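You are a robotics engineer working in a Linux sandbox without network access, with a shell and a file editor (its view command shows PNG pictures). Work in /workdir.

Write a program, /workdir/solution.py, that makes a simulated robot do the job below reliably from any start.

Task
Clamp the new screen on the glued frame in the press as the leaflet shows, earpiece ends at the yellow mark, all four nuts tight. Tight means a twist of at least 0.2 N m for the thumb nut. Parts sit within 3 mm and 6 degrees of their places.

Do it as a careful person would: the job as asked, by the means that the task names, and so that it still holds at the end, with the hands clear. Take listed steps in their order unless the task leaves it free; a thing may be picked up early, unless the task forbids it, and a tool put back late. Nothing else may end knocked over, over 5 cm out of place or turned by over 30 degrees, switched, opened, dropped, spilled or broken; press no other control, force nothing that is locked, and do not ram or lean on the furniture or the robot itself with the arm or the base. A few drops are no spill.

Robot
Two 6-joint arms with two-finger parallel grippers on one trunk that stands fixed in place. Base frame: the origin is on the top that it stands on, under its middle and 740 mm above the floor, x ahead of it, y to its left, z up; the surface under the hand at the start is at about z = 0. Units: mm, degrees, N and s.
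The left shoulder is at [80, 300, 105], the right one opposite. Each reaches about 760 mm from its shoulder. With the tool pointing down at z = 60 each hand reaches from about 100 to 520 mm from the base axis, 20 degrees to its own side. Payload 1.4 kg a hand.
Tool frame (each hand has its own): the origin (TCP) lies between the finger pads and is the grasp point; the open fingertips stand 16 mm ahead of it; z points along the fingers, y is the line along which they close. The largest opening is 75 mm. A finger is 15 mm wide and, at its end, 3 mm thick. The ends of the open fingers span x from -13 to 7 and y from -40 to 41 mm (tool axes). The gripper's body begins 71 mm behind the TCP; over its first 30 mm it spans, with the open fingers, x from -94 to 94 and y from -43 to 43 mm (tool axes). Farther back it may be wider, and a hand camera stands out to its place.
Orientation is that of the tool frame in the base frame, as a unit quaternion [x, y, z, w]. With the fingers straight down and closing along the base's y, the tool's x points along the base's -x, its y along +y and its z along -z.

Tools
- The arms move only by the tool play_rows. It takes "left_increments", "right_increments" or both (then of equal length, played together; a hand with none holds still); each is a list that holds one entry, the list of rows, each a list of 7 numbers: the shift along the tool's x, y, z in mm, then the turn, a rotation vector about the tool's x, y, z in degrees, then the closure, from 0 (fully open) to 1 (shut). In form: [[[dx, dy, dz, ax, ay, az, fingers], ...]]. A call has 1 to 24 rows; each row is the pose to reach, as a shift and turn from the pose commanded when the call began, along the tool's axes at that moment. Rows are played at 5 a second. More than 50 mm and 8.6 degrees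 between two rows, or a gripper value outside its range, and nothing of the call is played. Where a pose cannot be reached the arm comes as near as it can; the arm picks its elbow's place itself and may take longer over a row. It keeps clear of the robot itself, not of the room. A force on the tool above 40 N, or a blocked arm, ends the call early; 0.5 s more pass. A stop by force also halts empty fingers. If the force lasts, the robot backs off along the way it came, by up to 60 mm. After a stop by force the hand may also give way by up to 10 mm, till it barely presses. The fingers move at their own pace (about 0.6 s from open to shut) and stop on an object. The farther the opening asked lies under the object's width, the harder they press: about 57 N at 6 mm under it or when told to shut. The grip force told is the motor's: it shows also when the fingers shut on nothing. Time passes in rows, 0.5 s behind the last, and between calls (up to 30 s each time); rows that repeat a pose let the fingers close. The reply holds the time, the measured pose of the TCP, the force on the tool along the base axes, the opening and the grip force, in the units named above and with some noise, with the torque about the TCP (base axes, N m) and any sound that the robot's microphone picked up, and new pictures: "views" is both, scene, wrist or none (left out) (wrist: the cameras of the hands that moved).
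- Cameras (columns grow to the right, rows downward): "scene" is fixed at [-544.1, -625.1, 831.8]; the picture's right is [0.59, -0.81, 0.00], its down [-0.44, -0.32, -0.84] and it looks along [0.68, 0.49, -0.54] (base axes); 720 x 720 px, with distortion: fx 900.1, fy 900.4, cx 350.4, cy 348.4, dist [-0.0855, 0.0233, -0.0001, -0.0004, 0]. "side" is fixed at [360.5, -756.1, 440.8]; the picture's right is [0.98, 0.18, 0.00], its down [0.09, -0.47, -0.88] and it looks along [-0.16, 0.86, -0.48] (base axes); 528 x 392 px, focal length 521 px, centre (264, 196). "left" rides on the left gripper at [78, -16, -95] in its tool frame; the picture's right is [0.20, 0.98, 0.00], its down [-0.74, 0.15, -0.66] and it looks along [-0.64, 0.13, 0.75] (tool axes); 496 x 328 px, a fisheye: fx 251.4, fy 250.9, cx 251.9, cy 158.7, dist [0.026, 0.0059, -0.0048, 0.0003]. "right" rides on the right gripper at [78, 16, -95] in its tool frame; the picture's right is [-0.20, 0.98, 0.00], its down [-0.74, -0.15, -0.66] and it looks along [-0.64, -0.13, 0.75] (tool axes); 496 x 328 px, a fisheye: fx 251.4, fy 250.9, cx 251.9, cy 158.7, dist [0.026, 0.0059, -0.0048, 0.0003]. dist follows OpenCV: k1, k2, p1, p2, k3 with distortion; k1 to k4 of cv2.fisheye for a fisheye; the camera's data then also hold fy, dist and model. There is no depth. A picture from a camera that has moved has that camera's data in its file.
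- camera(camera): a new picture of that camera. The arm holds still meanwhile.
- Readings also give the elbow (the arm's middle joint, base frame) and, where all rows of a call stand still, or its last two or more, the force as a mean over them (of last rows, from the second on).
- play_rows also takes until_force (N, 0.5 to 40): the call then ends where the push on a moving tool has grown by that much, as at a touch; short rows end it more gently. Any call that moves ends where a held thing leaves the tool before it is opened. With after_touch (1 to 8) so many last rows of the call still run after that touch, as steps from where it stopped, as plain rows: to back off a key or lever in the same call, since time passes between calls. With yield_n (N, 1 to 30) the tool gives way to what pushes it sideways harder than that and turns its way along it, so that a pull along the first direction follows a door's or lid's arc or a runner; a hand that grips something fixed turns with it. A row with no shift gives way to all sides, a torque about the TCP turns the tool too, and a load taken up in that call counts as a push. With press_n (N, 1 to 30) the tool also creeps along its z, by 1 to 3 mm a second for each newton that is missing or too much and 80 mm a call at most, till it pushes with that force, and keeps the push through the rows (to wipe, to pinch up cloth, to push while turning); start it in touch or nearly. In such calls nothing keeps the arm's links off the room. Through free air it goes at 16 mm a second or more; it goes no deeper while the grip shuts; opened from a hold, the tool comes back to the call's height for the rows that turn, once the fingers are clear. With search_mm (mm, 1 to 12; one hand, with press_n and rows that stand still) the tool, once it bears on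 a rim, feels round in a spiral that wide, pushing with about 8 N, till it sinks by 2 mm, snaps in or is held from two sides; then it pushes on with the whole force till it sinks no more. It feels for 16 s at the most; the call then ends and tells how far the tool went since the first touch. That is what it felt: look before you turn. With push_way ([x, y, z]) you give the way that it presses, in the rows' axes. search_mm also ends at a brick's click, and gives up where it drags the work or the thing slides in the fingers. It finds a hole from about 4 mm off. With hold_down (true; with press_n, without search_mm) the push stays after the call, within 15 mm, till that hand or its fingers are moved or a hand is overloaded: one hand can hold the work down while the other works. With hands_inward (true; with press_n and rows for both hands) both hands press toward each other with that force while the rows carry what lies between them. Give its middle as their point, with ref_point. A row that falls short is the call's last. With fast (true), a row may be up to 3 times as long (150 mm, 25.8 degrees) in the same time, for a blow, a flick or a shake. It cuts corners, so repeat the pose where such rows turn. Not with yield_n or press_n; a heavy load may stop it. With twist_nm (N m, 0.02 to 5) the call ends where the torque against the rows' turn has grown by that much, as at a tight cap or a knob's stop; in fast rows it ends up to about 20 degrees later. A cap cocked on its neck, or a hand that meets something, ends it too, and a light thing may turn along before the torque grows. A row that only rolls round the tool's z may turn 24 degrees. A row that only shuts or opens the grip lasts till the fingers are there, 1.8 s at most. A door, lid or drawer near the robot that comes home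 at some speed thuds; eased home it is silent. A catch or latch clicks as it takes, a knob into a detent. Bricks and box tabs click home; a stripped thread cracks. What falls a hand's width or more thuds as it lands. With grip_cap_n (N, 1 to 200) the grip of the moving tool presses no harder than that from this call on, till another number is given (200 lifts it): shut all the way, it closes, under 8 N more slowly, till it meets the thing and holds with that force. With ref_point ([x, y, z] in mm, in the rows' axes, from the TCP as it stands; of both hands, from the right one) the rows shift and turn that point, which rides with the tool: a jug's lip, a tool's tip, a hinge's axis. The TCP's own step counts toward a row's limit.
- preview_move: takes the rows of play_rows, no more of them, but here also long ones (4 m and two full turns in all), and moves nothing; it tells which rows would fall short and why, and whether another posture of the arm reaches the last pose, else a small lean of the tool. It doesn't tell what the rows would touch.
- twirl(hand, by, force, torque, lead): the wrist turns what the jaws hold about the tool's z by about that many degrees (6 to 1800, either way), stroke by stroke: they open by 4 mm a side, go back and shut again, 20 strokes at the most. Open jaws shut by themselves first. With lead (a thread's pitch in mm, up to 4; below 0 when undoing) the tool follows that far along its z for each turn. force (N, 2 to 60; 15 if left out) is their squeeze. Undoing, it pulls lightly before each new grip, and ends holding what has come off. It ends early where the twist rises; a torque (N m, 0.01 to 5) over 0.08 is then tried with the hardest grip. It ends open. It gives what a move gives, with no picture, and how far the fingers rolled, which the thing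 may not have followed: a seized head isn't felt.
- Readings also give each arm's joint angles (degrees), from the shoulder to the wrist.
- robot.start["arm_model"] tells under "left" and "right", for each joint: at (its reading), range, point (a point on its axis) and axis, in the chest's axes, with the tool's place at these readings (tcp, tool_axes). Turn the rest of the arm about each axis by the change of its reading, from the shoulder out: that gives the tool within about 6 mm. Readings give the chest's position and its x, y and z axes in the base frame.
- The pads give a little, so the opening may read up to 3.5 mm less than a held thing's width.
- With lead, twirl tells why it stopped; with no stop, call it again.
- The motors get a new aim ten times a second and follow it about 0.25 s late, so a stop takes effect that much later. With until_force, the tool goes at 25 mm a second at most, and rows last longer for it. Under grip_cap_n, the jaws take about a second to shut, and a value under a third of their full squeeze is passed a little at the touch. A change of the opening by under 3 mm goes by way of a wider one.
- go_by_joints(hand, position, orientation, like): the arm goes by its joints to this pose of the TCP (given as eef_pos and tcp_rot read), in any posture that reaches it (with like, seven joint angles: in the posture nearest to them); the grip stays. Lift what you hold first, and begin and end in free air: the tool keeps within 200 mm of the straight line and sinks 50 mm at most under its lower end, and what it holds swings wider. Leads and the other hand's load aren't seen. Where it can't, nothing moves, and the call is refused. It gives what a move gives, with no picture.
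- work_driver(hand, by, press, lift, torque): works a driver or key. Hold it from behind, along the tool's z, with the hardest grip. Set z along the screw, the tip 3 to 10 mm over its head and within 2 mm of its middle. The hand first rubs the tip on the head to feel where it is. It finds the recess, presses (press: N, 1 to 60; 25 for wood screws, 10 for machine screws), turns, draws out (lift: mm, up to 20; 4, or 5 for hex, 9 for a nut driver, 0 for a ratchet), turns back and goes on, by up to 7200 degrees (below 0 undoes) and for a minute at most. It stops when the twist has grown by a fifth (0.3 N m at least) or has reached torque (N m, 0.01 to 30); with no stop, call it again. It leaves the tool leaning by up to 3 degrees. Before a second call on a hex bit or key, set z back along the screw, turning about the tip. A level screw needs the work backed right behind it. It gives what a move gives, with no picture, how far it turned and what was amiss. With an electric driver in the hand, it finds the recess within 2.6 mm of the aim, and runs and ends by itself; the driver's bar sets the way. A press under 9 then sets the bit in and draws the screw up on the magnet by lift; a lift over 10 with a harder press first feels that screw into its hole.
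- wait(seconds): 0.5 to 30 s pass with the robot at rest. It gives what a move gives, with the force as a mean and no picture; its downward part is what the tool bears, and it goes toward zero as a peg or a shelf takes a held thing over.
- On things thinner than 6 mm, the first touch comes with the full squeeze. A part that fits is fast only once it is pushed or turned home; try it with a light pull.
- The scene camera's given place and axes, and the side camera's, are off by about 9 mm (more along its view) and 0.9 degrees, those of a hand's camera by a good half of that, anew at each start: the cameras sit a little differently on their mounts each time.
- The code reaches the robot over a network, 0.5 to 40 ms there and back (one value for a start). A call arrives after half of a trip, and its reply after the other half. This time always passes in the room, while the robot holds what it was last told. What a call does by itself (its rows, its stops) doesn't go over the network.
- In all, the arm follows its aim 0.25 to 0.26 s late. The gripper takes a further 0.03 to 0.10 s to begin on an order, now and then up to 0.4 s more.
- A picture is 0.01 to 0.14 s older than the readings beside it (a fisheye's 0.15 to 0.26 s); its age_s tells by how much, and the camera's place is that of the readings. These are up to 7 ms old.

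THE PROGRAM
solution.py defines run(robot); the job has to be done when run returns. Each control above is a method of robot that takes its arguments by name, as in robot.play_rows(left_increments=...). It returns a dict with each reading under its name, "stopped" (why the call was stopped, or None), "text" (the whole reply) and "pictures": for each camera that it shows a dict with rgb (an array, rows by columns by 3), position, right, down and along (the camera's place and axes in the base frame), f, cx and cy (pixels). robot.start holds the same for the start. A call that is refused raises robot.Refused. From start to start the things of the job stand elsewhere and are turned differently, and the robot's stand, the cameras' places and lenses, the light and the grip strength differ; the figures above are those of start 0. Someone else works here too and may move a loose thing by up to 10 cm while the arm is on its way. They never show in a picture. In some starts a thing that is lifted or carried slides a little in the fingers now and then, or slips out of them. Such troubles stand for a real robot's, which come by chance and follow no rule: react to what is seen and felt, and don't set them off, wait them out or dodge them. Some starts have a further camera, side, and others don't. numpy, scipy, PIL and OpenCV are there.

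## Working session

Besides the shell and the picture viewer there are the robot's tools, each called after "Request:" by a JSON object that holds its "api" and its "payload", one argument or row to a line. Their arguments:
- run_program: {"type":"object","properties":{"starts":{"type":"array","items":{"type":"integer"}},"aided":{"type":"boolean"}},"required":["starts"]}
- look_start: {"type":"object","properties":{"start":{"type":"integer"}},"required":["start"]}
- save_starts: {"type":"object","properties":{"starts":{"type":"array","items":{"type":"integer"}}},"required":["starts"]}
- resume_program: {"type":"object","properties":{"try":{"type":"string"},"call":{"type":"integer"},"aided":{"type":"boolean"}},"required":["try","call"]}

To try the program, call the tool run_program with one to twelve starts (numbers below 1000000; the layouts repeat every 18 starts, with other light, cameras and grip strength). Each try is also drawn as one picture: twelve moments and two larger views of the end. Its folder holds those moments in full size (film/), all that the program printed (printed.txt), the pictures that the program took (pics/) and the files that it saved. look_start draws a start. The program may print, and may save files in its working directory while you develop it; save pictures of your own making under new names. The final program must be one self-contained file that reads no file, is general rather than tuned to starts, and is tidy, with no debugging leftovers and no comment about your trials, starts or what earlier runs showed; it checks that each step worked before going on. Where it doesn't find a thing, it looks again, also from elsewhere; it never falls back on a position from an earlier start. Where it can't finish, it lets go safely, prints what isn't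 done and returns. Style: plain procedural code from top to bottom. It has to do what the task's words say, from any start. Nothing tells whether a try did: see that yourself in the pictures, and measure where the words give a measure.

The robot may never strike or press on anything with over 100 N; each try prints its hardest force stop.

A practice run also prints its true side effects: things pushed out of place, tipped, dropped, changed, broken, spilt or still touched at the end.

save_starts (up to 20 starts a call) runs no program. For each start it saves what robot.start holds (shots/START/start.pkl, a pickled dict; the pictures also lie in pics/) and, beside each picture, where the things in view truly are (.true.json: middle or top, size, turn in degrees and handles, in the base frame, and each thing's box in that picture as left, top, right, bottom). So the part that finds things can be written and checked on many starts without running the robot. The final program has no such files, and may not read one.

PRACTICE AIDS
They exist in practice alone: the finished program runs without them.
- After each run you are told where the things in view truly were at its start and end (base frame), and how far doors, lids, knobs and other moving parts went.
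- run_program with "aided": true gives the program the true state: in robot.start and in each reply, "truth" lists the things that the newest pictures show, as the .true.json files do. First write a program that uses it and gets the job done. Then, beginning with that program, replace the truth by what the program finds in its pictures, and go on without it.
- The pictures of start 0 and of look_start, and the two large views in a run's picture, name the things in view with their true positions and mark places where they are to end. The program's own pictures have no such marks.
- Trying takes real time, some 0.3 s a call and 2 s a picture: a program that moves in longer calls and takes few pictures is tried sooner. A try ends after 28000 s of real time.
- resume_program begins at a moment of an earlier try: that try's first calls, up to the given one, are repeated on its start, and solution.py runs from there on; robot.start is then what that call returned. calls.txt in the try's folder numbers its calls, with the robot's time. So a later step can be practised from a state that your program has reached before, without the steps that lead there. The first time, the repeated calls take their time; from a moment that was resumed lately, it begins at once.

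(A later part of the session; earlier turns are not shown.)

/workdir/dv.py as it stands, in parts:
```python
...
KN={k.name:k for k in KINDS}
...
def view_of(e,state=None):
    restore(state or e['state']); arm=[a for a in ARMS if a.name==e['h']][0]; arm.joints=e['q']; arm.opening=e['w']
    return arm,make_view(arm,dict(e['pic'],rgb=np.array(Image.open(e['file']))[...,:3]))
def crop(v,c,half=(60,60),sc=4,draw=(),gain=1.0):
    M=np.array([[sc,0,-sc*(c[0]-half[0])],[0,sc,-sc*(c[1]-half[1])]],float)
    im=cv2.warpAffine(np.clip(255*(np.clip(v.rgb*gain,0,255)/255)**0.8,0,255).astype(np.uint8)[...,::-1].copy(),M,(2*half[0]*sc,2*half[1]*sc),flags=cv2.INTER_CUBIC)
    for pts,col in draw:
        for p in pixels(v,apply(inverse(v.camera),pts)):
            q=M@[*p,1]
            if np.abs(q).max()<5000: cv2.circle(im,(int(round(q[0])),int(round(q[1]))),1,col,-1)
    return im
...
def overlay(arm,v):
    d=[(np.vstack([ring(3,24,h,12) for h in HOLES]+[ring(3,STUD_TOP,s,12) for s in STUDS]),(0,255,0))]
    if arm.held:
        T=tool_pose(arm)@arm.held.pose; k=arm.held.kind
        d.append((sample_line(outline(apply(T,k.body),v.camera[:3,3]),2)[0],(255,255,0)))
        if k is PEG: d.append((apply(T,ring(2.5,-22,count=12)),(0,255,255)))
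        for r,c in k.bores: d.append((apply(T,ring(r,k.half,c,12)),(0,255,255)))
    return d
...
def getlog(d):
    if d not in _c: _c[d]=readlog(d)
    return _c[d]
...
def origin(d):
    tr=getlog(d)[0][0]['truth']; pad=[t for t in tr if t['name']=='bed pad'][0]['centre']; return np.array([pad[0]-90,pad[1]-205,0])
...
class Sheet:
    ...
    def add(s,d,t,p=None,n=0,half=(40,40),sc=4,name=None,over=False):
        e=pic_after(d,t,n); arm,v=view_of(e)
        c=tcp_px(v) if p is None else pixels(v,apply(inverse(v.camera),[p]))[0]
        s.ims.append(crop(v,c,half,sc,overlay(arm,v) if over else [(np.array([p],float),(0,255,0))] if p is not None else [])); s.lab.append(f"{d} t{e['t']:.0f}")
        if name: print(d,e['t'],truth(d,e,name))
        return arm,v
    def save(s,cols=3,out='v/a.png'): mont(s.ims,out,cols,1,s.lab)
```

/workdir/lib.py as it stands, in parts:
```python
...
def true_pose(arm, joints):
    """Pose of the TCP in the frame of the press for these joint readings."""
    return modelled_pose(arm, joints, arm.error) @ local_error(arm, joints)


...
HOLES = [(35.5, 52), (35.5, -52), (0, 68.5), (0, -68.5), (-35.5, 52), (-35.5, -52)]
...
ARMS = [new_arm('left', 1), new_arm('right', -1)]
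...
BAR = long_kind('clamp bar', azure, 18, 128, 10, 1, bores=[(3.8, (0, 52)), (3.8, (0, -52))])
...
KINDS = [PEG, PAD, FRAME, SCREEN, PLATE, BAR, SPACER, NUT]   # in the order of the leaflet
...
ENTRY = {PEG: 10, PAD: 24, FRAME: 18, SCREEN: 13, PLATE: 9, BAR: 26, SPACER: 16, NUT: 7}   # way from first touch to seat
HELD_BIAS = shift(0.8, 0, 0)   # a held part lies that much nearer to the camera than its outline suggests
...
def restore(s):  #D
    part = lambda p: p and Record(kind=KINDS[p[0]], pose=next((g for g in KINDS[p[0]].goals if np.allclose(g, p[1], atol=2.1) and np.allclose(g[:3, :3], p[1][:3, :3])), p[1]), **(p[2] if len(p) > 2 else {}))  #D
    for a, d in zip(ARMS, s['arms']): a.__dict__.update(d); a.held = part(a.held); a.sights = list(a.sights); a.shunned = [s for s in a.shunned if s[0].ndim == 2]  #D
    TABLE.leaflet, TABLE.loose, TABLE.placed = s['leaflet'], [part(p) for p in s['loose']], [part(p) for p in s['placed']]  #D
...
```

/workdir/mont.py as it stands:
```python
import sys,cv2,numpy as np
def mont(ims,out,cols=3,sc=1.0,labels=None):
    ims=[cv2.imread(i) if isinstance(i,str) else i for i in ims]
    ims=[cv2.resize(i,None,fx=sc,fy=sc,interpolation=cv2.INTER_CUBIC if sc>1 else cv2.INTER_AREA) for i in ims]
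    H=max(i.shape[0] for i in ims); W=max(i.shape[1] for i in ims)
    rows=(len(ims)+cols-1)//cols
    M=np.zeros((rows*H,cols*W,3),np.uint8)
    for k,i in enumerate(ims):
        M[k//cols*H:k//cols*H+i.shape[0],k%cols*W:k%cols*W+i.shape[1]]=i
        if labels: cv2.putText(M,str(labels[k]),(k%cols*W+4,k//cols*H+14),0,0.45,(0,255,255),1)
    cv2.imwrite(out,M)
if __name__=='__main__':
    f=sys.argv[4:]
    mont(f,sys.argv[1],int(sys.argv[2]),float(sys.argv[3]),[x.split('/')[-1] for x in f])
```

```bash
cd /workdir && cat > fin.py <<'E'
from dv import *
import sys
# last known truth of things in the press, and the worst peg tilt per stage
def stages(d):
    out=[]; t=0
    for l in open(f'runs/{d}/notes.txt'):
        if l.startswith('== call'): t=float(l.split()[4])
        else:
            for k in KINDS:
                if l.startswith(k.name) and (not out or out[-1][1]!=k.name): out.append((t,k.name))
            if l.startswith('nut ') and out[-1][1]!='rounds': out.append((t,'rounds'))
    return out
for d in sys.argv[1:]:
    L,P=getlog(d); o=origin(d); S=stages(d); last={}; line=[]; k=0
    def show():
        return ' '.join(f"{last[('peg',i)][1]}" if ('peg',i) in last else '-' for i in range(6))
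    for e in L:
        if e['tag']!='play' or not e.get('truth'): continue
        while k<len(S) and e['t']>S[k][0]+25:
            if k>1: line.append(S[k-1][1].split()[-1][:5]+':'+show())
            k+=1
        for t in e['truth']:
            c=(np.array(t['centre'])-o).round().astype(int)
            if abs(c[0])<80 and abs(c[1])<110:
                if 'peg' in t['name']: last['peg',int(np.argmin(np.linalg.norm(np.array(HOLES)-c[:2],axis=1)))]=(c,t['tilt'])
                elif any(n in t['name'] for n in ('pad','frame','screen','plate')) and 'press' !=t['name'] : last[t['name']]=(c,t['tilt'],t['yaw'])
    print(d,' | '.join(line),'| end',show())
    print('    ',{n.split()[-1]:(v[0].tolist(),v[1],v[2]) for n,v in last.items() if isinstance(n,str)})
E
OMP_NUM_THREADS=1 python3 fin.py 018_start{0,2,3,5,7,9,10,12,15,17}
```

```text
018_start0 pad:0 0 0 0 0 0 | frame:0 0 0 0 0 0 | scree:6 2 0 0 0 0 | plate:6 3 0 0 0 0 | bar:6 3 0 0 0 0 | space:3 1 0 0 0 0 | nut:90 0 0 0 0 0 | end 90 0 0 0 0 0
     {'pad': ([1, 0, 27], 0, -90.0), 'frame': ([1, 0, 33], 0, -90.0), 'screen': ([1, 0, 37], 0, -89.0), 'plate': ([1, -1, 45], 0, -90.0)}
018_start2 pad:0 0 0 0 0 0 | frame:0 0 0 0 0 3 | scree:0 0 0 4 0 0 | plate:0 0 1 0 0 0 | bar:0 0 1 0 0 0 | space:0 0 1 0 0 0 | nut:0 0 0 0 0 0 | end 0 0 0 0 0 0
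     {'pad': ([0, 0, 27], 0, 89.0), 'frame': ([0, 0, 33], 0, -91.0), 'screen': ([1, 0, 37], 0, -91.0), 'plate': ([1, 0, 45], 0, -90.0)}
018_start3 pad:0 0 0 0 0 0 | frame:0 0 0 6 2 4 | scree:0 0 0 5 1 2 | plate:0 6 0 2 0 0 | bar:0 5 0 1 0 0 | space:0 3 0 0 0 0 | nut:0 1 0 0 3 0 | end 0 0 0 0 2 0
     {'pad': ([0, -1, 27], 0, 91.0), 'frame': ([0, -1, 33], 0, -90.0), 'screen': ([0, -1, 36], 0, -89.0), 'plate': ([0, -1, 44], 0, 91.0)}
018_start5 pad:0 0 0 0 0 0 | frame:0 0 0 4 1 0 | scree:7 6 0 1 0 0 | plate:6 5 1 0 0 0 | bar:4 3 1 0 0 0 | space:0 0 0 0 1 0 | nut:0 0 0 0 0 0 | end 0 0 0 0 0 0
     {'pad': ([1, 0, 27], 0, 90.0), 'frame': ([1, 0, 33], 0, -90.0), 'screen': ([1, 1, 37], 0, -90.0), 'plate': ([0, -1, 45], 0, 90.0)}
018_start7 pad:0 0 0 0 0 0 | frame:0 0 0 0 0 0 | scree:0 2 0 0 0 0 | plate:0 1 0 0 0 0 | bar:0 1 0 0 0 0 | space:0 0 0 0 0 0 | nut:0 0 0 0 0 0 | end 0 0 0 0 0 0
     {'pad': ([0, -1, 27], 0, -91.0), 'frame': ([1, 0, 33], 0, -90.0), 'screen': ([1, 1, 36], 0, -90.0), 'plate': ([0, 1, 44], 0, -90.0)}
018_start9 pad:0 0 0 0 0 0 | frame:0 0 0 5 0 0 | scree:6 6 0 0 0 0 | plate:0 0 90 0 0 0 | bar:0 0 90 0 0 0 | space:0 0 90 0 0 0 | nut:0 0 90 0 0 0 | end 0 0 90 0 0 0
     {'pad': ([1, -1, 27], 0, 90.0), 'frame': ([0, 1, 33], 0, -89.0), 'screen': ([1, 2, 37], 0, -89.0), 'plate': ([1, -1, 45], 0, -90.0)}
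018_start10 pad:0 0 0 0 0 0 | frame:0 0 0 0 0 0 | scree:0 0 0 6 0 0 | end 0 0 0 6 0 0
     {'pad': ([0, -1, 27], 0, -90.0), 'frame': ([0, -2, 34], 0, -90.0), 'screen': ([0, -1, 37], 0, -90.0)}
018_start12 pad:0 0 0 0 0 0 | frame:0 0 0 0 0 0 | scree:3 0 0 1 0 0 | plate:0 3 2 0 0 0 | bar:0 3 1 0 0 0 | space:0 2 0 0 0 0 | nut:0 1 0 0 0 0 | end 0 0 0 0 0 0
     {'pad': ([0, 0, 27], 0, 90.0), 'frame': ([0, 0, 33], 0, -90.0), 'screen': ([1, 1, 37], 0, -90.0), 'plate': ([0, 0, 45], 0, 89.0)}
018_start15 pad:0 0 0 0 0 0 | frame:0 0 0 3 0 0 | scree:0 0 0 2 0 0 | plate:0 0 6 6 0 0 | bar:0 0 6 0 0 0 | space:0 0 6 0 0 0 | end 0 0 5 0 0 0
     {'pad': ([-1, 0, 27], 0, 90.0), 'frame': ([0, 1, 33], 0, -90.0), 'screen': ([0, 2, 37], 0, -90.0), 'plate': ([0, -1, 45], 0, 90.0)}
018_start17 pad:0 0 0 0 0 0 | frame:0 0 0 0 0 0 | scree:0 0 0 0 1 0 | plate:0 0 0 0 0 0 | bar:0 0 0 0 0 0 | space:0 0 0 0 0 0 | nut:0 0 0 0 0 0 | end 0 0 0 0 0 0
     {'pad': ([1, -1, 27], 0, -90.0), 'frame': ([0, 0, 33], 0, -90.0), 'screen': ([1, 0, 36], 0, -90.0), 'plate': ([1, 0, 44], 0, -90.0)}
```

```bash
cd /workdir && cat > t79.py <<'E'
from dv import *
import sys
for d,t0,t1,xy in (('018_start9',1335,1372,(0,69)),('018_start0',1498,1520,(36,52))):
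    L,P=getlog(d); o=origin(d)
    for e in L:
        if e['tag']=='play' and t0<e['t']<t1:
            tr=[(t['name'].split()[-1],(np.array(t['centre'])-o).round().astype(int).tolist(),t['tilt']) for t in e.get('truth') or []]
            T=e['T']
            print(round(e['t'],1),e['h'][0],T[:3,3].round(1),'z',T[:3,2].round(2),'w',e['w'],e['F'],[(c,tl) for n,c,tl in tr if n=='peg' and np.hypot(c[0]-xy[0],c[1]-xy[1])<30 or n in('plate','screen') and abs(c[0])<30 and d[-1]=='9'], re.findall('sound[^\n]*|hear[^\n]*',e['text']))
E
OMP_NUM_THREADS=1 python3 t79.py;  python3 summ.py -v 018_start9 | cut -c1-250 | sed -n 13,16p
```

```text
1337.7 l [-129.4  360.1  186.4] z [ 0.09  0.03 -1.  ] w 64.5 [1.2 0.5 1. ] [([2, 0, 37], 0), ([0, 69, 31], 0)] []
1339.3 l [-153.3  369.6  166. ] z [ 0.06  0.04 -1.  ] w 64.5 [1.8 1.2 0.9] [([2, 0, 37], 0), ([0, 69, 31], 0)] []
1344.8 r [  83.9 -261.9   82.9] z [ 0.04  0.43 -0.9 ] w 74.4 [-1.8  0.2  0.4] [([2, 0, 37], 0), ([0, 69, 31], 0)] []
1346.1 r [  86.  -223.2   75.4] z [ 0.    0.46 -0.89] w 74.4 [ 0.  -0.5 -0.5] [([2, 0, 37], 0), ([0, 69, 31], 0)] []
1346.8 r [  86.  -223.2   75.3] z [ 0.    0.46 -0.89] w 74.4 [-2.2 -0.1 -0.4] [([2, 0, 37], 0), ([0, 69, 31], 0)] []
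1349.4 r [  88.5 -219.8   48.8] z [-0.    0.47 -0.88] w 74.4 [0.7 0.2 0.6] [([2, 0, 37], 0), ([0, 69, 31], 0)] []
1351.8 r [  88.1 -219.6   27.2] z [ 0.    0.47 -0.88] w 74.4 [ 0.7 -0.3  0.4] [([2, 0, 37], 0), ([0, 69, 31], 0)] []
1353.1 r [  88.2 -219.2   27.2] z [ 0.    0.47 -0.88] w 57.7 [-1.5 -0.2 -0.5] [([2, 0, 37], 0), ([0, 69, 31], 0)] []
1354.7 r [  83.9 -221.2   62.9] z [-0.02  0.46 -0.89] w 57.7 [ 0.  -0.3 -2.4] [([2, 0, 37], 0), ([0, 69, 31], 0)] []
1355.4 r [  84.  -221.2   63.1] z [-0.02  0.46 -0.89] w 57.7 [ 0.6  0.5 -3.5] [([2, 0, 37], 0), ([0, 69, 31], 0)] []
1359.0 r [-1.2 -9.8 92. ] z [-0.02  0.45 -0.89] w 57.7 [ 2.6  3.4 -0.1] [([2, 0, 37], 0), ([-2, -7, 78], 2), ([0, 69, 31], 0)] []
1359.8 r [ -1.5 -10.1  90.9] z [-0.02  0.45 -0.89] w 57.7 [ 1.   2.4 -1. ] [([2, 0, 37], 0), ([-2, -7, 77], 2), ([0, 69, 31], 0)] []
1362.3 r [ -2.  -10.5  65. ] z [-0.02  0.44 -0.9 ] w 57.7 [-1.1 -1.4 -2.8] [([2, 0, 37], 0), ([-2, -6, 52], 2), ([0, 69, 31], 0)] []
1363.1 r [ -2.2 -10.3  64.9] z [-0.02  0.44 -0.9 ] w 57.7 [-1.4 -0.7 -2.9] [([2, 0, 37], 0), ([-2, -6, 52], 2), ([0, 69, 31], 0)] []
1365.8 r [-2.6 -8.6 65.4] z [-0.01  0.45 -0.89] w 57.7 [1.7 1.6 1.1] [([2, 0, 37], 0), ([-2, -5, 53], 2), ([0, 69, 31], 0)] []
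1368.3 r [ 0.  -4.5 58. ] z [-0.01  0.46 -0.89] w 57.7 [1.  1.2 1.1] [([0, 2, 37], 0), ([1, 0, 45], 1), ([-20, 70, 30], 90)] []
1370.4 r [-0.2 -5.  57. ] z [ 0.    0.47 -0.88] w 57.7 [2.  1.4 2.7] [([0, 2, 37], 0), ([0, 0, 45], 0), ([-20, 70, 30], 90)] []
1371.2 r [-0.1 -5.2 57.1] z [ 0.    0.47 -0.88] w 57.7 [1.2 0.2 1.5] [([0, 2, 37], 0), ([0, 0, 45], 0), ([-20, 70, 30], 90)] []
1498.3 l [ 46.3 -37.1 102.6] z [ 0.53  0.21 -0.82] w 24.7 [ 0.2  0.  -0.5] [([36, 51, 31], 0)] []
1500.9 l [ 46.9 -36.7  97.4] z [ 0.53  0.2  -0.82] w 24.7 [ 1.7 -0.9  1.2] [([36, 51, 31], 0)] []
1503.5 l [ 49.4 -37.9  96.2] z [ 0.55  0.21 -0.81] w 24.7 [-0.3 -0.2  5.8] [([36, 51, 31], 0)] []
1506.0 l [ 47.7 -38.3  96.1] z [ 0.55  0.22 -0.8 ] w 24.7 [-0.3 -0.6  4.9] [([36, 51, 31], 0)] []
1508.6 l [ 51.  -42.6  96.1] z [ 0.55  0.2  -0.81] w 24.7 [-0.7 -0.1  3.8] [([36, 51, 31], 0)] []
1511.2 l [ 45.9 -40.8  95. ] z [ 0.54  0.2  -0.82] w 24.7 [-1.4 -0.7  5.2] [([36, 61, 36], 38)] []
1515.5 l [ 52.9 -35.2  93.5] z [-0.23 -0.53 -0.81] w 24.7 [2.  0.8 0.5] [([36, 69, 30], 90)] []
1516.9 l [ 53.  -35.5  93.8] z [-0.25 -0.52 -0.82] w 24.7 [-2.6  2.4 -3.5] [([36, 69, 30], 90)] []
1517.6 l [ 53.9 -35.2  93.7] z [-0.25 -0.52 -0.82] w 24.7 [-0.1  1.4 -0.9] [([36, 69, 30], 90)] []
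1519.0 l [ 53.4 -35.5  93.4] z [-0.25 -0.52 -0.82] w 32.9 [0.8 0.4 1.5] [([36, 69, 30], 90)] []
c301 t565 | new screen left [-90 204 17] 1.0 D 3.4 cf[0.6 -0.1 0] 0.9, 1.0, 1.0 g56.8 tilt7 >[0,0,37],2.8 p1 h4.7 h4.4 p1 h4.7 h4.5 p1 h4.8 h4.5 p1 h4.7 h4.8 p1 h4.7 h4.4 p1 h4.6 h4.5 p1 h4.2 h3.6 p1 h4.6 h4.2 p1 h4.3 h3.5 p1 h4.1 h3.5 p1 h4.6 h4.6 p
c610 t1296 | new screen left [-90 203 17] 1.0 D 3.0 cf[-0.1 0.5 0] 0.9, 1.0, 1.0 g57.0 tilt14 >[0,0,37],2.8 p1 h3.1 h2.5 s[1.1 -0.5 0.1] [0.3 -0.1 0.1] 0.9 137 0.9
c633 t1331 | pressure plate right [89 -214 14] 1.0 D 4.0 cf[-1.1 0.7 0] 0.9, 1.0, 1.0 g57.7 tilt28 >[0,0,45],1.5 p1 h-0.9 s[-0.3 -0.9 -0.3] [0.1 -0.1 0.0] 0.8 155 1.0
c658 t1374 | clamp bar left [0 305 13] 1.0 D 0.6 cf[-0.9 0.5 0] 0.8, 1.0, 1.0 g17.0 tilt7 >[0,38,56],0.0 p2 h-1.1 s[0.3 0.0 -0.0] [0.4 -0.2 0.0] 0.7 127 1.0
```

```bash
cd /workdir && cat > t79.py <<'E'
from dv import *
import sys
d='018_start0'; L,P=getlog(d); o=origin(d); last=None
print([t['name'] for t in L[0]['truth']])
for e in L:
    if e['tag']=='play' and 1300<e['t']<1520:
        tr=[(t['name'].split()[-1][:3],*(np.array(t['centre'])-o).round().astype(int).tolist(),t['tilt']) for t in e.get('truth') or []]
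        tr=[t for t in tr if abs(t[1])<80 and abs(t[2])<100 and t[0] in ('peg','pla','scr')]
        if tr!=last: print(round(e['t']),e['F'],' '.join(','.join(map(str,t)) for t in tr))
        last=tr
E
OMP_NUM_THREADS=1 python3 t79.py | cut -c1-200 | awk 'NR<3 || NR%2==0'
```

```text
['bed pad', 'glued frame', 'new screen', 'pressure plate', 'stop peg', 'stop peg', 'stop peg', 'stop peg', 'stop peg', 'stop peg', 'clamp bar', 'clamp bar', 'nylon spacer', 'nylon spacer', 'nylon spac
1301 [ 0.4 -0.8 -0.3] scr,1,1,37,0 pla,0,0,45,0 peg,1,-69,31,0 peg,36,-52,31,0 peg,0,69,31,0 peg,36,52,31,0 peg,-35,-52,31,0 peg,-35,52,31,0
1328 [ 1.3 -1.9  2.2] scr,1,0,37,0 pla,0,0,45,0 peg,1,-69,31,0 peg,36,-52,31,0 peg,0,69,31,0 peg,36,52,31,0 peg,-35,-52,31,0 peg,-35,52,31,0
1357 [ 1.2 -1.3  4.5] scr,2,0,37,0 pla,1,0,45,0 peg,1,-69,31,0 peg,37,-52,31,0 peg,1,68,31,0 peg,37,52,31,0 peg,-35,-52,31,0 peg,-35,52,31,0
1390 [ 0.  -2.1  5. ] scr,1,0,37,0 pla,0,0,45,0 peg,1,-69,31,0 peg,37,-52,31,0 peg,1,69,31,0 peg,36,52,31,0 peg,-34,-52,31,0 peg,-35,51,31,0
1421 [-0.2  1.1 -0.6] scr,1,0,37,0 pla,0,-1,45,0 peg,1,-69,31,0 peg,37,-52,31,1 peg,1,68,31,0 peg,36,52,31,0 peg,-34,-52,31,0 peg,-35,51,31,0
1445 [-0.4 -1.7  3.2] scr,1,0,37,0 pla,0,0,45,0 peg,1,-69,31,0 peg,36,-52,31,0 peg,1,68,31,0 peg,36,52,31,0 peg,-35,-52,31,0 peg,-35,51,31,0
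1479 [-0.3  0.3 -0.4] scr,1,0,37,0 pla,1,-1,45,0 peg,1,-69,31,0 peg,37,-52,31,0 peg,1,68,31,0 peg,36,51,31,0 peg,-34,-52,31,0 peg,-34,51,31,0
1511 [-1.4 -0.7  5.2] scr,2,0,37,0 pla,1,-1,45,0 peg,1,-69,31,0 peg,37,-52,31,0 peg,1,69,31,0 peg,36,61,36,38 peg,-34,-52,31,0 peg,-34,51,31,0
```

```bash
cd /workdir && cat > t80.py <<'E'
from dv import *
import sys,collections
R=collections.defaultdict(list)
for d in [f'018_start{s}' for s in (0,2,3,5,7,9,10,12,15,17)]:
    L,P=getlog(d); o=origin(d); prev=None
    for e in P:
        if not e['held']: prev=None; continue
        i=e['i']; pl=L[i-1]; restore(e['state']); arm=[a for a in ARMS if a.name==e['h']][0]
        T=true_pose(arm,pl['q']); H=T@e['held'][1]; k=KN[e['held'][0]]
        dz=H[2,3]-k.goals[0][2,3]
        if np.abs(H[:2,3]).max()<80 and dz<ENTRY[k]+15 and prev!=k:
            prev=k; C=true_pose(arm,pl['cmd']-arm.droop)
            tr=[np.array(t['centre'])-o for t in pl['truth'] if k.name.split()[-1] in t['name']]
            tr=min(tr,key=lambda c:np.linalg.norm(c-H[:3,3])) if tr else np.full(3,np.nan)
            R[k.name].append(np.r_[T[:3,3]-C[:3,3],np.degrees(pl['cmd']-pl['q']),np.degrees(arm.droop)[1:4],tr-H[:3,3]])
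for k,v in R.items():
    v=np.array(v); print(k,len(v)); print('  mean',np.nanmean(v,0)); print('  sd  ',np.nanstd(v,0))
    if k in('pressure plate','new screen','glued frame'): print(v[:,[0,1,2,12,13,14]].round(1))
E
OMP_NUM_THREADS=1 python3 t80.py
```

```text
stop peg 60
  mean [ 0.05 -0.48 -0.17  0.03 -0.03 -0.01 -0.07 -0.04 -0.04 -0.02  0.01 -0.05 -0.73  0.14 -4.85]
  sd   [0.64 0.67 1.86 0.09 0.25 0.24 0.18 0.11 0.11 0.12 0.1  0.08 0.79 0.73 0.67]
bed pad 10
  mean [ 0.34  1.08 -4.04 -0.14 -0.65  0.12 -0.21  0.04  0.03  0.09 -0.11 -0.   -0.02 -0.29 -0.34]
  sd   [0.76 0.86 2.52 0.09 0.47 0.41 0.24 0.21 0.13 0.09 0.13 0.07 0.33 0.54 0.24]
glued frame 10
  mean [ 0.18  1.02 -2.32 -0.12 -0.31 -0.03 -0.09 -0.01 -0.07  0.    0.02 -0.06 -0.4  -0.4  -1.17]
  sd   [0.49 0.59 2.02 0.08 0.16 0.21 0.15 0.1  0.1  0.07 0.12 0.09 0.34 0.88 0.47]
[[ 0.9  1.8 -2.7 -0.8 -1.  -1. ]
 [-0.2  0.1  1.4  0.2  1.7 -0.1]
 [ 0.3  1.1 -1.9 -0.2 -0.4 -1.8]
 [ 0.8  0.2 -1.7 -0.7 -0.4 -1. ]
 [ 0.3  1.4 -1.3 -0.2 -1.6 -1.4]
 [ 0.4  1.2 -1.3 -0.3 -0.4 -1.4]
 [-0.4  1.8 -7.  -0.5 -1.2 -0.8]
 [ 0.1  1.1 -3.6 -1.  -0.4 -1.1]
 [-0.8  1.3 -2.  -0.1  0.4 -1.7]
 [ 0.4  0.4 -3.3 -0.4 -0.7 -1.4]]
new screen 11
  mean [ 0.17  1.11 -1.37 -0.15 -0.23 -0.02 -0.1  -0.07 -0.05 -0.09  0.07 -0.08 -0.11  0.39 -0.68]
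  sd   [0.86 0.87 1.44 0.11 0.22 0.33 0.17 0.1  0.13 0.12 0.17 0.09 0.24 0.52 0.39]
[[-0.6  1.1 -1.7 -0.3 -0.3 -1.4]
 [ 0.9  0.8  1.7  0.1  0.  -0.7]
 [-1.5  0.4 -1.7 -0.4  0.3 -0.4]
 [ 1.   0.8 -1.6  0.   1.  -0.6]
 [ 0.9 -0.   0.1  0.1  0.8 -1.2]
 [-0.7  1.3 -2.1 -0.2 -0.5 -1. ]
 [ 0.3  3.  -3.1 -0.1  0.7 -0.1]
 [ 0.9  2.4 -3.   0.2  1.3 -0.3]
 [ 1.3  0.2  0.4 -0.3  0.7 -0.5]
 [-0.5  0.8 -1.1 -0.4  0.  -1. ]
 [-0.1  1.5 -2.9  0.2  0.1 -0.3]]
pressure plate 9
  mean [-1.66 -3.17 -9.05  0.06 -0.82 -0.29 -0.57 -0.23  0.02  0.08 -0.03 -0.05 -0.22 -1.41 -0.16]
  sd   [0.59 1.82 1.87 0.05 0.24 0.14 0.37 0.19 0.04 0.07 0.14 0.11 0.5  0.89 0.25]
[[ -0.5  -2.9  -9.3  -1.3  -0.5  -0.3]
 [ -2.7  -4.5 -10.5  -0.   -1.7  -0.6]
 [ -1.6  -3.6  -8.9  -0.2  -1.8  -0. ]
 [ -1.5   1.   -5.1  -0.3  -0.3  -0.1]
 [ -1.8  -2.5 -10.5   0.   -0.9   0.4]
 [ -2.1  -5.2 -11.    0.5  -1.   -0.2]
 [ -2.1  -3.7  -8.5   0.4  -2.6   0. ]
 [ -1.3  -5.2 -10.6  -0.6  -3.   -0.3]
 [ -1.3  -1.9  -7.   -0.5  -0.7  -0.2]]
clamp bar 18
  mean [ 0.    0.48 -2.6  -0.06 -0.42  0.09 -0.17 -0.04 -0.05 -0.02  0.08 -0.09 -0.05 -0.1   0.25]
  sd   [0.76 0.68 1.94 0.09 0.36 0.4  0.29 0.16 0.15 0.15 0.18 0.13 0.77 0.51 0.47]
spacer 37
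  mean [-0.09 -0.67 -1.93  0.04 -0.25  0.11 -0.16  0.01 -0.05  0.    0.11 -0.11 -0.66  0.28  0.34]
  sd   [0.97 0.72 2.13 0.19 0.41 0.48 0.32 0.23 0.12 0.21 0.22 0.14 1.44 0.9  0.92]
thumb nut 35
  mean [-0.35 -0.59 -3.12 -0.01 -0.45  0.   -0.08 -0.13 -0.11 -0.03  0.07 -0.1    nan   nan   nan]
  sd   [0.94 0.8  2.1  0.09 0.26 0.42 0.25 0.14 0.11 0.3  0.35 0.21  nan  nan  nan]/workdir/t80.py:17: RuntimeWarning: Mean of empty slice
  v=np.array(v); print(k,len(v)); print('  mean',np.nanmean(v,0)); print('  sd  ',np.nanstd(v,0))
numpy/lib/_nanfunctions_impl.py:2015: RuntimeWarning: Degrees of freedom <= 0 for slice.
  var = nanvar(a, axis=axis, dtype=dtype, out=out, ddof=ddof,
```

```bash
cd /workdir && cat > t81.py <<'E'
from dv import *
import sys,collections
R=collections.defaultdict(list)
for d in [f'018_start{s}' for s in (0,2,3,5,7,9,10,12,15,17)]:
    L,P=getlog(d); o=origin(d); prior=None
    for n,e in enumerate(P[:-1]):
        if not e['held']: prior=None; continue
        k=KN[e['held'][0]]
        if prior is None: prior=e['held'][1]; first=True
        if k.round: continue
        if not P[n+1]['held'] and first:   # last look before the release
            first=False
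            st_=P[n+1]['state']; i=e['i']; j=P[n+1]['i']
            restore(st_); arm=[a for a in ARMS if a.name==e['h']][0]
            plays=[x for x in L[i:j] if x['tag']=='play']; pl=plays[0]
            pl=L[i-1]; T=true_pose(arm,pl['q'])
            restore(e['state']); arm=[a for a in ARMS if a.name==e['h']][0]; 
            def tr(pl,ref):
                c=[np.array(t['centre'])-o for t in pl['truth'] if k.name.split()[-1] in t['name']]
                return min(c,key=lambda c:np.linalg.norm(c-ref)) if c else np.full(3,np.nan)
            H0=T@prior; H1=T@e['held'][1]; t=tr(pl,H1[:3,3]); sg=np.sign(T[1,0]) if k is not BAR else 1
            gripped=[x for x in plays if x['w']<k.width+2][-2]; Hp=gripped['T']@HELD_BIAS@e['held'][1]
            R[k.name].append(np.r_[int(d[9:]),sg,np.degrees(np.arccos(-T[2,2])),t-H0[:3,3],t-H1[:3,3],Hp[:2,3],tr(gripped,Hp[:3,3])[:2],tr(plays[-1],Hp[:3,3])[:2]])
np.set_printoptions(precision=1)
for k,v in R.items():
    if k!='clamp bar': print(k,'start,cam side,tilt | truth-prior | truth-fit | est at push | truth at push | truth after'); print(np.array(v))
E
OMP_NUM_THREADS=1 python3 t81.py
```

```text
bed pad start,cam side,tilt | truth-prior | truth-fit | est at push | truth at push | truth after
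[[ 0.   1.  13.7 -0.1 -1.4 -0.1 -0.1 -1.1 -0.4 -0.8  0.5  0.  -1.   0.  -1. ]
 [ 2.   1.  13.8  0.1  0.1  0.   0.2 -0.7 -0.1 -0.1  0.9 -1.  -1.  -1.  -1. ]
 [ 3.   1.  13.6  0.1  0.2 -0.7  0.2 -1.2 -0.6 -0.6  0.8 -1.   0.  -1.   0. ]
 [ 5.   1.  13.5  0.2  1.1 -0.7  0.3 -0.2 -0.3 -0.   1.   0.  -1.   0.  -1. ]
 [ 7.   1.  13.4 -0.1  1.6 -0.1 -0.2 -0.4 -0.7 -0.6 -0.  -1.  -1.  -1.  -1. ]
 [ 9.   1.  13.6 -0.4  2.5 -0.3 -0.3  0.8 -0.3  0.5  0.3  0.  -1.   0.  -1. ]
 [10.   1.  20.6 -0.4  0.   0.  -0.4 -0.9 -0.4 -0.6  0.9 -1.  -1.  -1.  -1. ]
 [12.   1.  13.4 -0.1 -0.4 -0.1 -0.1 -0.3 -0.1 -0.5  0.1 -1.  -1.  -1.   0. ]
 [15.   1.  13.7  0.3 -0.1 -0.3  0.3 -0.1 -0.6 -0.5  0.4 -1.  -1.  -1.  -1. ]
 [17.   1.  13.4  0.1 -0.5  1.7  0.1 -1.1  1.6  0.3  1.   1.  -1.   1.  -1. ]]
glued frame start,cam side,tilt | truth-prior | truth-fit | est at push | truth at push | truth after
[[ 0.   1.  13.9 -0.  -0.7  0.   0.  -0.9 -0.7  0.1  0.5  1.  -1.   0.   0. ]
 [ 2.   1.  14.8  0.5  1.2  0.8  0.5  1.8 -0.  -0.8 -0.1 -1.   1.  -1.   0. ]
 [ 3.   1.  13.6  0.4 -0.4 -0.4  0.5 -0.4 -1.3 -1.1  0.2 -1.  -2.  -1.  -2. ]
 [ 5.   1.  14.1 -0.3 -0.7  0.5 -0.2 -0.6 -0.6 -0.5  0.7 -1.  -2.  -1.  -2. ]
 [ 7.   1.  13.9  0.3 -0.4  0.2  0.2 -1.4 -0.9 -0.3  0.9  0.  -1.   0.  -1. ]
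 [ 9.   1.  13.9 -0.2 -0.9 -0.  -0.1 -0.8 -1.1 -0.4  0.4 -1.  -2.  -1.  -2. ]
 [10.   1.  20.4 -0.4 -0.6  0.3 -0.4 -1.2 -0.7 -0.4  1.9  0.   0.   0.   0. ]
 [12.   1.  13.7 -0.2 -1.4  0.3 -0.2 -0.6 -0.4 -0.   1.1  0.  -1.   0.  -1. ]
 [15.   1.  13.5  0.1  0.5 -0.4  0.2 -0.  -1.1 -0.3  0.  -1.  -1.  -1.  -1. ]
 [17.   1.  13.5 -0.2 -0.5 -0.1 -0.1 -1.  -1.  -0.9  2.7 -1.   0.  -1.   0. ]]
new screen start,cam side,tilt | truth-prior | truth-fit | est at push | truth at push | truth after
[[  0.    1.    7.1  -0.   -1.1  -0.8   0.   -0.4  -0.9   1.    0.2   1.   -1.    1.   -1. ]
 [  2.    1.    7.7   0.3  -0.4  -0.2   0.3  -0.3  -0.5  -0.7  -1.7  -1.   -2.   -1.   -2. ]
 [  3.    1.    6.7  -0.5  -1.   -0.6  -0.4   0.5  -0.3   0.7  -0.6   1.   -1.    1.   -1. ]
 [  5.    1.    7.4   0.4  -0.8   0.6   0.4   0.3   0.2   1.2   2.2   1.    1.    1.    1. ]
 [  7.    1.    7.1   0.   -1.1   0.3  -0.    0.4  -0.3  -0.6  -0.1  -1.   -1.    0.   -1. ]
 [  9.    1.    6.6   0.9  -0.9   0.9   0.9   0.6   1.  -90.  203.8 -90.  205.  -90.  205. ]
 [  9.    1.   14.    0.2   0.2  -0.2   0.3   1.    0.    1.7   0.5   2.    0.    2.    0. ]
 [ 10.    1.   20.8   0.2  -0.5  -0.6   0.2   1.   -0.6  -0.5  -0.2   0.    0.    0.   -1. ]
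 [ 12.    1.    7.3  -0.2  -1.5  -0.4  -0.3   0.2  -0.1   0.3  -0.3   0.   -2.   -1.   -2. ]
 [ 15.    1.    7.3  -0.4   0.3  -0.8  -0.3   0.6  -0.9  -0.7  -0.2  -1.    0.   -1.    0. ]
 [ 17.    1.   13.6   0.1  -0.8  -0.2   0.2   0.3  -0.1  -0.    0.4   0.    0.   -1.    0. ]]
pressure plate start,cam side,tilt | truth-prior | truth-fit | est at push | truth at push | truth after
[[  0.   -1.   26.7  -0.4 -17.5   1.1  -0.4  -1.1   0.4   0.4   0.6   0.    0.    0.    0. ]
 [  2.   -1.   26.3   0.2   0.8   0.3   0.2  -0.6  -0.1   1.1   0.6   1.    1.    1.    1. ]
 [  3.   -1.   19.5   0.3   0.6   0.6   0.3  -1.5   0.1   0.9  -0.6   0.   -1.    0.   -2. ]
 [  5.    1.   13.7   0.2  -0.1   0.    0.1  -0.5  -0.2  -0.5   1.3   0.    0.    0.    0. ]
 [  7.   -1.   19.8   0.   -0.2   0.7   0.2  -0.9   0.6   0.2   0.6   0.    0.    0.    0. ]
 [  9.   -1.   26.1   0.9  -0.9   0.5   0.9  -1.3  -0.1  -0.2   0.1   0.    0.    1.    0. ]
 [ 12.   -1.   33.9   0.3  -1.3   0.6   0.3  -2.2   0.3   0.4   2.1   0.    1.    0.    1. ]
 [ 15.   -1.   33.1  -0.5  -1.5  -0.2  -0.4  -3.6  -0.2   1.6   2.1   1.    0.    1.    0. ]
 [ 17.   -1.   13.5  -0.3   0.1  -0.3  -0.2  -0.2  -0.2  -0.4   0.5   0.    0.    0.    0. ]]
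```

```bash
cd /workdir && awk '/== call 743 /,/== call 859 /' runs/018_start0/notes.txt | cut -c1-170 | awk 'NR<32 || /held|bearings|goal|thread/ || NR>85'; cat > t82.py <<'E'
from dv import *
S=Sheet()
for t in (1290,1310,1400,1490): S.add('018_start0',t,half=(60,60),sc=4,over=True,name='nut')
S.save(2)
E
OMP_NUM_THREADS=1 python3 t82.py
```

```text
== call 743 t 1263.7 01:07:25 cpu 115
thumb nut left [-217.49 -354.13   10.  ] 1.0 True 3.43
  travel left 0.0 1
  bearings 8 8 [0.16 0.1  1.51] [-0.23  0.05 -0.18]
  close fit [-1.66  0.29  0.  ] ((0.69), (0.8), (1.0))
  settle [ 0.63 -0.34  1.44] [-0.13  0.12 -0.14  0.17 -0.09  0.06]
  settle [ 0.33 -0.03  0.94] [-0.11  0.12 -0.21  0.24 -0.05  0.09]
  grip 25.0 [ 1.3  0.5 -0.3] tilt 40.0 True 2.89
  held 88 109 0.66 [ 0.31 -0.02 -0.88 -0.07 -1.38  0.06] slid 0.73 [ 0.95 -0.11 -1.88 -0.11 -3.02  0.07] 
  bearings 9 10 [0.16 0.1  1.51] [-0.23  0.05 -0.18]
  goal [ 52. -38.  80.] 0.48
  travel left 0.0 1
  held 74 112 0.54 [ 0.46  0.09 -0.16 -0.1   0.42  0.09] slid 0.56 [ 0.88  0.01 -0.81 -0.08  0.92  0.05] 
  bearings 66 73 [-0.05  1.19 -0.96] [0.23 0.25 0.25]
  held 76 113 0.53 [ 0.27  0.14 -0.34 -0.01  0.07  0.02] slid 0.55 [ 0.89 -0.01 -1.31  0.02  0.3  -0.02] 
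  bearings 54 69 [-0.43  1.25 -0.51] [0.15 0.25 0.08]
  poke [0. 0.] [-2.14 -0.83 -1.51] [2.27 1.08] [ 0.6 -1.2  2.9]
  poke [0. 0.] [ 0.18  1.11 -0.61] [3.47 1.58] [ 0.  -1.7  4.3]
  poke [ 0.  -0.4] [ 0.28 -0.15 -0.49] [3.36 0.92] [ 1.1 -1.7  3.4]
  poke [-0.4 -0.6] [ 1.46  0.21 -0.62] [3.19 0.77] [-0.1 -0.1  2.8]
  poke [-0.6 -0.4] [-1.21 -0.01 -0.63] [2.07 0.29] [0.5 0.  4.1]
  held 93 113 0.68 [-0.04 -0.06 -0.   -0.04 -0.11  0.03] slid 0.69 [ 0.02 -0.07 -0.09 -0.03 -0.35  0.02] 
  bearings 60 71 [-1.05  1.51 -0.73] [0.07 0.21 0.16]
  poke [ 0.  -1.2] [-1.83 -0.86 -1.4 ] [ 3.97 -0.51] [ 0.  -1.3  4.1]
  poke [ 0.2 -1.2] [ 2.31 -2.51 -0.06] [ 5.07 -0.71] [ 1.1 -0.7  2. ]
  poke [ 0.2 -1.2] [ 1.7  -2.42  0.06] [3.87 0.07] [ 1.  -2.3  4.5]
  poke [ 0.  -1.2] [ 0.23 -0.95  0.09] [2.97 0.81] [ 0.  -0.9  4.6]
  poke [-1.   1.4] [-1.21 -0.26 -1.38] [2.83 0.66] [ 0.8 -1.8  4.1]
  held 86 113 0.63 [ 0.06  0.01  0.09  0.05  0.19 -0.04] slid 0.63 [-0.08  0.02  0.32  0.06  0.54 -0.05] 
  bearings 57 69 [-0.85  1.36 -1.03] [0.14 0.25 0.16]
  poke [-0.8  1.6] [ 0.71  1.43 -0.34] [3.23 0.13] [ 0.6 -0.1  4.4]
  held 76 110 0.6 [-0.04 -0.02 -0.24  0.1  -0.05 -0.08] slid 0.59 [ 0.36 -0.   -0.81  0.14 -0.7  -0.11] 
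  bearings 54 70 [ 0.14  1.52 -0.95] [0.18 0.11 0.11]
  goal [ 52. -38.  80.] 0.67
  held 88 113 0.67 [ 0.11 -0.05 -0.12 -0.03 -0.34  0.02] slid 0.69 [-0.01 -0.04  0.07 -0.03 -0.85  0.02] 
  bearings 53 58 [ 0.56  0.38 -1.58] [0.24 0.1  0.2 ]
  held 72 112 0.51 [-0.01 -0.01 -0.08 -0.   -0.12  0.  ] slid 0.53 [-0.1  -0.04  0.03  0.03 -0.89 -0.03] 
  bearings 56 61 [ 0.69  0.92 -2.33] [0.34 0.14 0.12]
  held 77 113 0.53 [ 0.08 -0.06 -0.04  0.01 -0.34 -0.02] slid 0.54 [-0.06 -0.09  0.14  0.05 -1.2  -0.05] 
  bearings 58 61 [ 0.49  0.89 -2.43] [0.28 0.21 0.08]
  held 85 113 0.52 [ 0.15 -0.09 -0.03 -0.01 -0.66 -0.  ] slid 0.56 [-0.16 -0.04  0.47  0.02 -2.18 -0.02] 
  bearings 58 62 [ 0.74  1.   -2.44] [0.37 0.18 0.08]
  held 85 113 0.56 [-0.02 -0.06 -0.06  0.05 -0.43 -0.05] slid 0.58 [-0.42  0.    0.58  0.05 -1.59 -0.03] 
  bearings 58 62 [ 0.66  1.05 -2.64] [0.37 0.16 0.09]
  goal [ 52. -38.  80.] 0.87
  held 86 113 0.6 [-0.02  0.17 -0.18  0.16 -1.28 -0.11] slid 0.65 [ 0.14  0.15 -0.38  0.19 -3.84 -0.13] 
  bearings 65 70 [ 1.46 -0.73 -1.85] [ 0.23 -0.09  0.1 ]
  held 93 114 0.66 [ 0.15 -0.04 -0.24  0.13 -0.87 -0.09] slid 0.69 [ 0.37 -0.04 -0.6   0.13 -2.34 -0.1 ] 
  bearings 64 67 [ 1.9  -0.28 -2.3 ] [ 0.3  -0.16  0.07]
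  held 90 114 0.64 [ 0.11 -0.05 -0.1   0.07 -0.1  -0.06] slid 0.63 [ 0.22 -0.07 -0.29  0.07 -0.09 -0.06] 
  bearings 64 67 [ 1.64  0.58 -1.91] [ 0.4  -0.18  0.2 ]
  poke [-1.6 -0.2] [-0.77  0.19 -1.19] [ 2.51 -0.54] [-0.8 -0.5  5.9]
  poke [ 1.  -1.4] [-0.02 -2.8  -1.43] [ 2.01 -0.78] [-1.2  0.3  4.4]
  poke [1.  1.6] [ 1.38  1.62 -1.24] [2.62 0.07] [-1.  -0.3  5.7]
  poke [ 1.4 -1.2] [ 1.72 -0.49 -1.15] [2.4  0.06] [-0.1 -0.7  5.7]
  poke [-2.  -0.6] [-0.65 -0.19 -1.18] [ 2.2  -0.37] [-0.3 -1.2  6.1]
  held 96 114 0.66 [ 0.18 -0.01  0.09  0.    0.6  -0.01] slid 0.68 [ 0.49 -0.07 -0.37  0.01  1.43 -0.01] 
  bearings 65 68 [ 1.92  0.39 -2.75] [ 0.51 -0.2   0.19]
  poke [-0.6  2. ] [ 0.1   1.16 -0.98] [ 2.92 -0.91] [-0.3 -0.2  5.8]
  poke [-2.2 -0.6] [-1.51  0.86 -1.02] [ 2.5  -0.41] [-0.3 -0.6  4.9]
  poke [ 1.  -1.6] [ 1.69 -3.54 -1.07] [ 2.08 -1.28] [-0.7 -0.1  3.8]
  poke [-2. -1.] [-3.42 -1.85 -2.2 ] [ 1.67 -0.12] [-1.4 -0.7  5.2]
  threaded 136.0 83.8 0.31 [-2.6  2.4 -3.5] 24.7
  bearings 120 129 [-1.12 -1.27 -0.39] [-0.21  0.11 -0.09]
  sits [-0.16 -0.56  3.74] [-0.01  0.11  0.12] 0.75 129 0.94
== call 859 t 1521.3 01:12:42 cpu 119
018_start0 1295.2 []
018_start0 1325.5 []
018_start0 1402.8 []
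018_start0 1498.3 []
```

View /workdir/v/a.png

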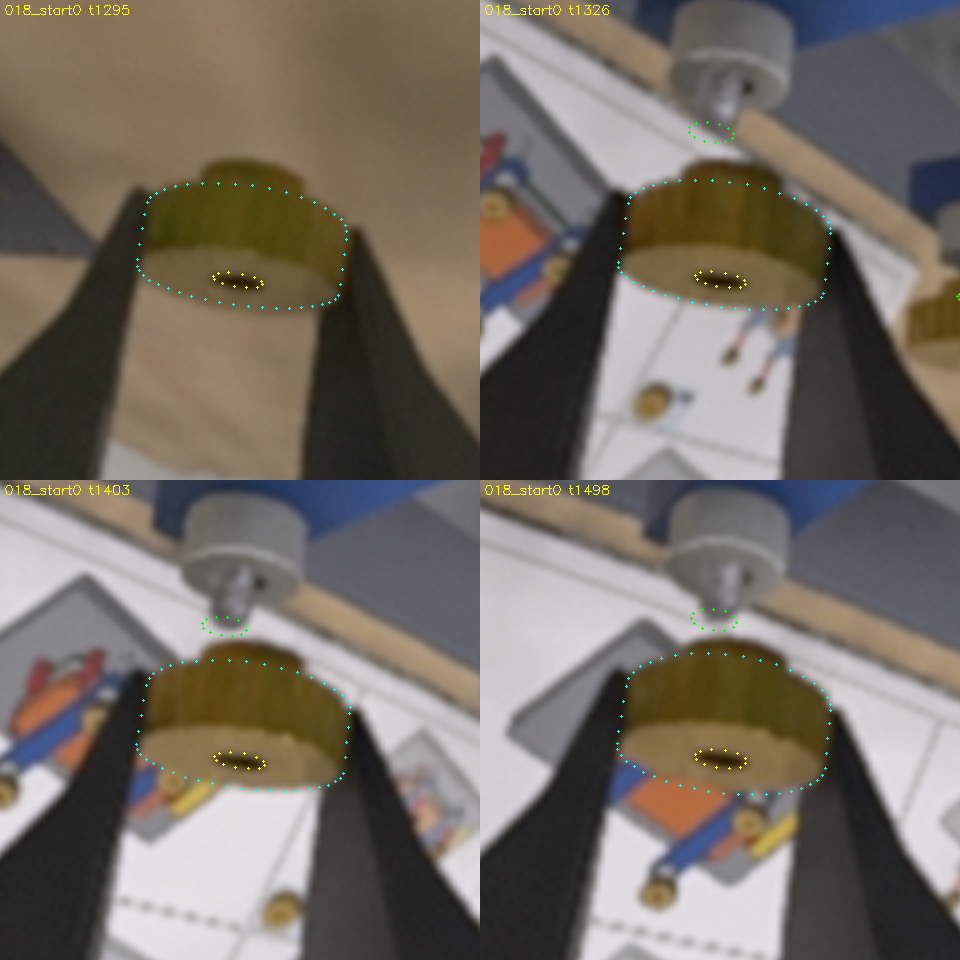

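```bash
cd /workdir && cat > t83.py <<'E'
import re,glob,numpy as np
for kind in ('thumb nut','spacer','stop peg','clamp bar'):
  print(kind)
  for f in sorted(glob.glob('runs/018_start*/notes.txt')):
    out=[]
    for blk in open(f).read().split('== call')[1:]:
        ls=blk.splitlines()
        if len(ls)<2 or not ls[1].startswith(kind): continue
        t=re.search(r'tilt ([\d.]+)',blk); P=[[float(x) for x in re.findall(r'\[([^\]]*)\]',l)[1].split()] for l in ls if l.startswith('  poke')]
        if not P: continue
        P=np.array(P); out.append(f"t{float(t[1]):.0f}:"+(' '.join(f'{z:.1f}' for z in P[:,2][-5:]))+(f'(n{len(P)} at {P[-1,0]:.1f},{P[-1,1]:.1f})' if len(P)>2 else ''))
    if out: print('  ',f[14:-10],' | '.join(out))
E
python3 t83.py
```

```text
thumb nut
   0 t7:-3.8 | t7:-3.5 | t21:-1.4 -1.6 -1.2 -1.6 -2.8(n5 at -0.6,-1.9) | t40:-1.2 -1.0 -1.0 -1.1 -2.2(n54 at -3.4,-1.9)
   12 t7:-3.8 | t7:-3.7 | t14:-2.8 | t28:-2.5
   15 t7:-4.3 | t17:-2.3 -3.4 | t20:-4.6
   17 t7:-3.5 | t7:-3.5 | t7:-3.1 | t14:-3.1
   2 t7:-3.7 | t14:-3.1 | t28:-1.2 -1.1 -1.4 -1.5 -2.6(n6 at -0.1,-0.6) | t44:-2.2
   3 t7:-4.1 | t14:-3.3 | t45:-4.5 | t35:-2.4
   5 t7:-3.4 | t21:-2.8 | t28:-2.3 | t28:-0.4 -0.7 -0.6 -0.5 -3.2(n21 at -1.2,-1.4)
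   7 t14:-2.0 -0.6 -2.1 -0.5 -2.2(n6 at 0.1,-0.3) | t28:-3.2 | t28:-3.0 | t20:-4.8
   9 t7:-4.1 | t21:-3.7 | t23:-2.6 | t40:-2.1
spacer
   0 t21:-8.9 | t14:-4.3 -4.0 -4.0 -4.4 -4.3(n5 at 0.4,-0.0) | t35:-0.1 -0.4 -8.7(n3 at -2.6,-1.8) | t40:-11.0
   12 t7:-8.3 | t21:-1.4 -8.6 | t35:-7.6 | t20:-9.2
   15 t7:-8.1 | t28:-2.1 | t7:-7.5 | t14:-7.2
   17 t0:-7.8 | t0:-8.7 | t21:-6.7 | t21:-5.4
   2 t48:-5.7 | t7:-7.4 | t35:-9.1 | t14:-7.9
   3 t14:-7.9 | t21:-7.6 | t28:-7.4 | t35:-7.6
   5 t7:-9.1 | t7:-6.4 | t35:-8.6 | t40:-9.7
   7 t7:-2.0 -1.8 -1.8 -7.1(n4 at -1.2,-0.8) | t14:-6.8 | t28:-3.2 | t16:-9.3
   9 t7:-6.9 | t7:-6.9 | t35:-5.4 | t40:-10.8
stop peg
   0 t7:-7.1 | t0:-7.4 | t7:-1.1 -7.9 | t0:-5.7 | t21:-0.7 -9.1 | t7:0.1 -6.5
   10 t7:-5.6 | t7:-7.9 | t7:-0.2 -6.7 | t7:-5.8 | t0:-7.4 | t21:-1.9 -1.3 -4.0(n3 at -0.1,0.2)
   12 t7:-8.0 | t0:-8.0 | t21:-8.2 | t21:-3.7 | t21:-5.5 | t35:-7.7
   14 t7:-0.6 -6.4 | t7:-6.9 | t7:-1.2 -1.3 -1.3 -1.3 -8.9(n5 at -1.1,0.6) | t14:-8.5
   15 t7:-8.0 | t7:-7.0 | t7:-5.5 | t7:-7.8 | t14:-1.0 -1.8 -1.7 -6.4(n4 at 1.2,0.1) | t28:-1.5 -1.3 -1.3 -7.7(n4 at -1.1,-0.9)
   17 t7:-8.3 | t7:-6.0 | t7:-7.0 | t7:-7.8 | t0:-6.5 | t27:-7.1
   2 t14:-7.3 | t14:-0.9 -1.0 -7.9(n3 at 0.3,-0.4) | t7:-6.0 | t21:-8.0 | t28:-4.9 | t48:-5.8
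   3 t7:-0.7 -7.7 | t0:-7.1 | t7:-7.2 | t21:-7.8 | t14:-7.3 | t35:-2.0 -2.0 -5.1(n3 at 0.5,-0.2)
   4 t51:-7.7 | t7:-7.7 | t7:-7.8 | t0:-8.7
   5 t14:-0.7 -8.9 | t14:-7.3 | t21:-5.4 | t10:-7.3 | t28:-7.5 | t40:-7.8
   7 t7:-0.7 -8.4 | t7:0.7 -7.8 | t14:-7.1 | t28:-0.8 -7.6 | t21:-0.7 -8.0 | t44:-7.0
   9 t51:-6.4 | t7:-0.5 -0.4 -0.6 -0.9 -7.5(n7 at -0.7,-0.0) | t14:-8.9 | t21:-4.5 | t28:-4.9 | t0:-1.1 -5.0
clamp bar
   0 t7:-7.2 | t7:-8.0
   12 t7:-9.8 | t7:-10.7
   15 t7:-8.8 | t7:-9.6
   17 t7:-8.9 | t28:-10.7
   2 t7:-7.6 | t14:-7.9
   3 t7:-8.4 | t7:-9.0
   5 t18:-8.3 | t28:-10.1
   7 t7:-8.0 | t14:-8.1
   9 t7:-1.9 -10.2 | t30:-10.4
```

```bash
cd /workdir && cat > t82.py <<'E'
from dv import *
S=Sheet()
for d,kn in (('018_start15','pressure plate'),('018_start12','pressure plate'),('018_start5','glued frame'),('018_start5','new screen')):
    e=[e for e in getlog(d)[1] if e['held'] and e['held'][0]==kn][2]
    arm,v=view_of(e); S.ims.append(crop(v,(248,170),(165,160),2,overlay(arm,v))); S.lab.append(d)
S.save(2)
E
OMP_NUM_THREADS=1 python3 t82.py
```

```text
(no output)
```

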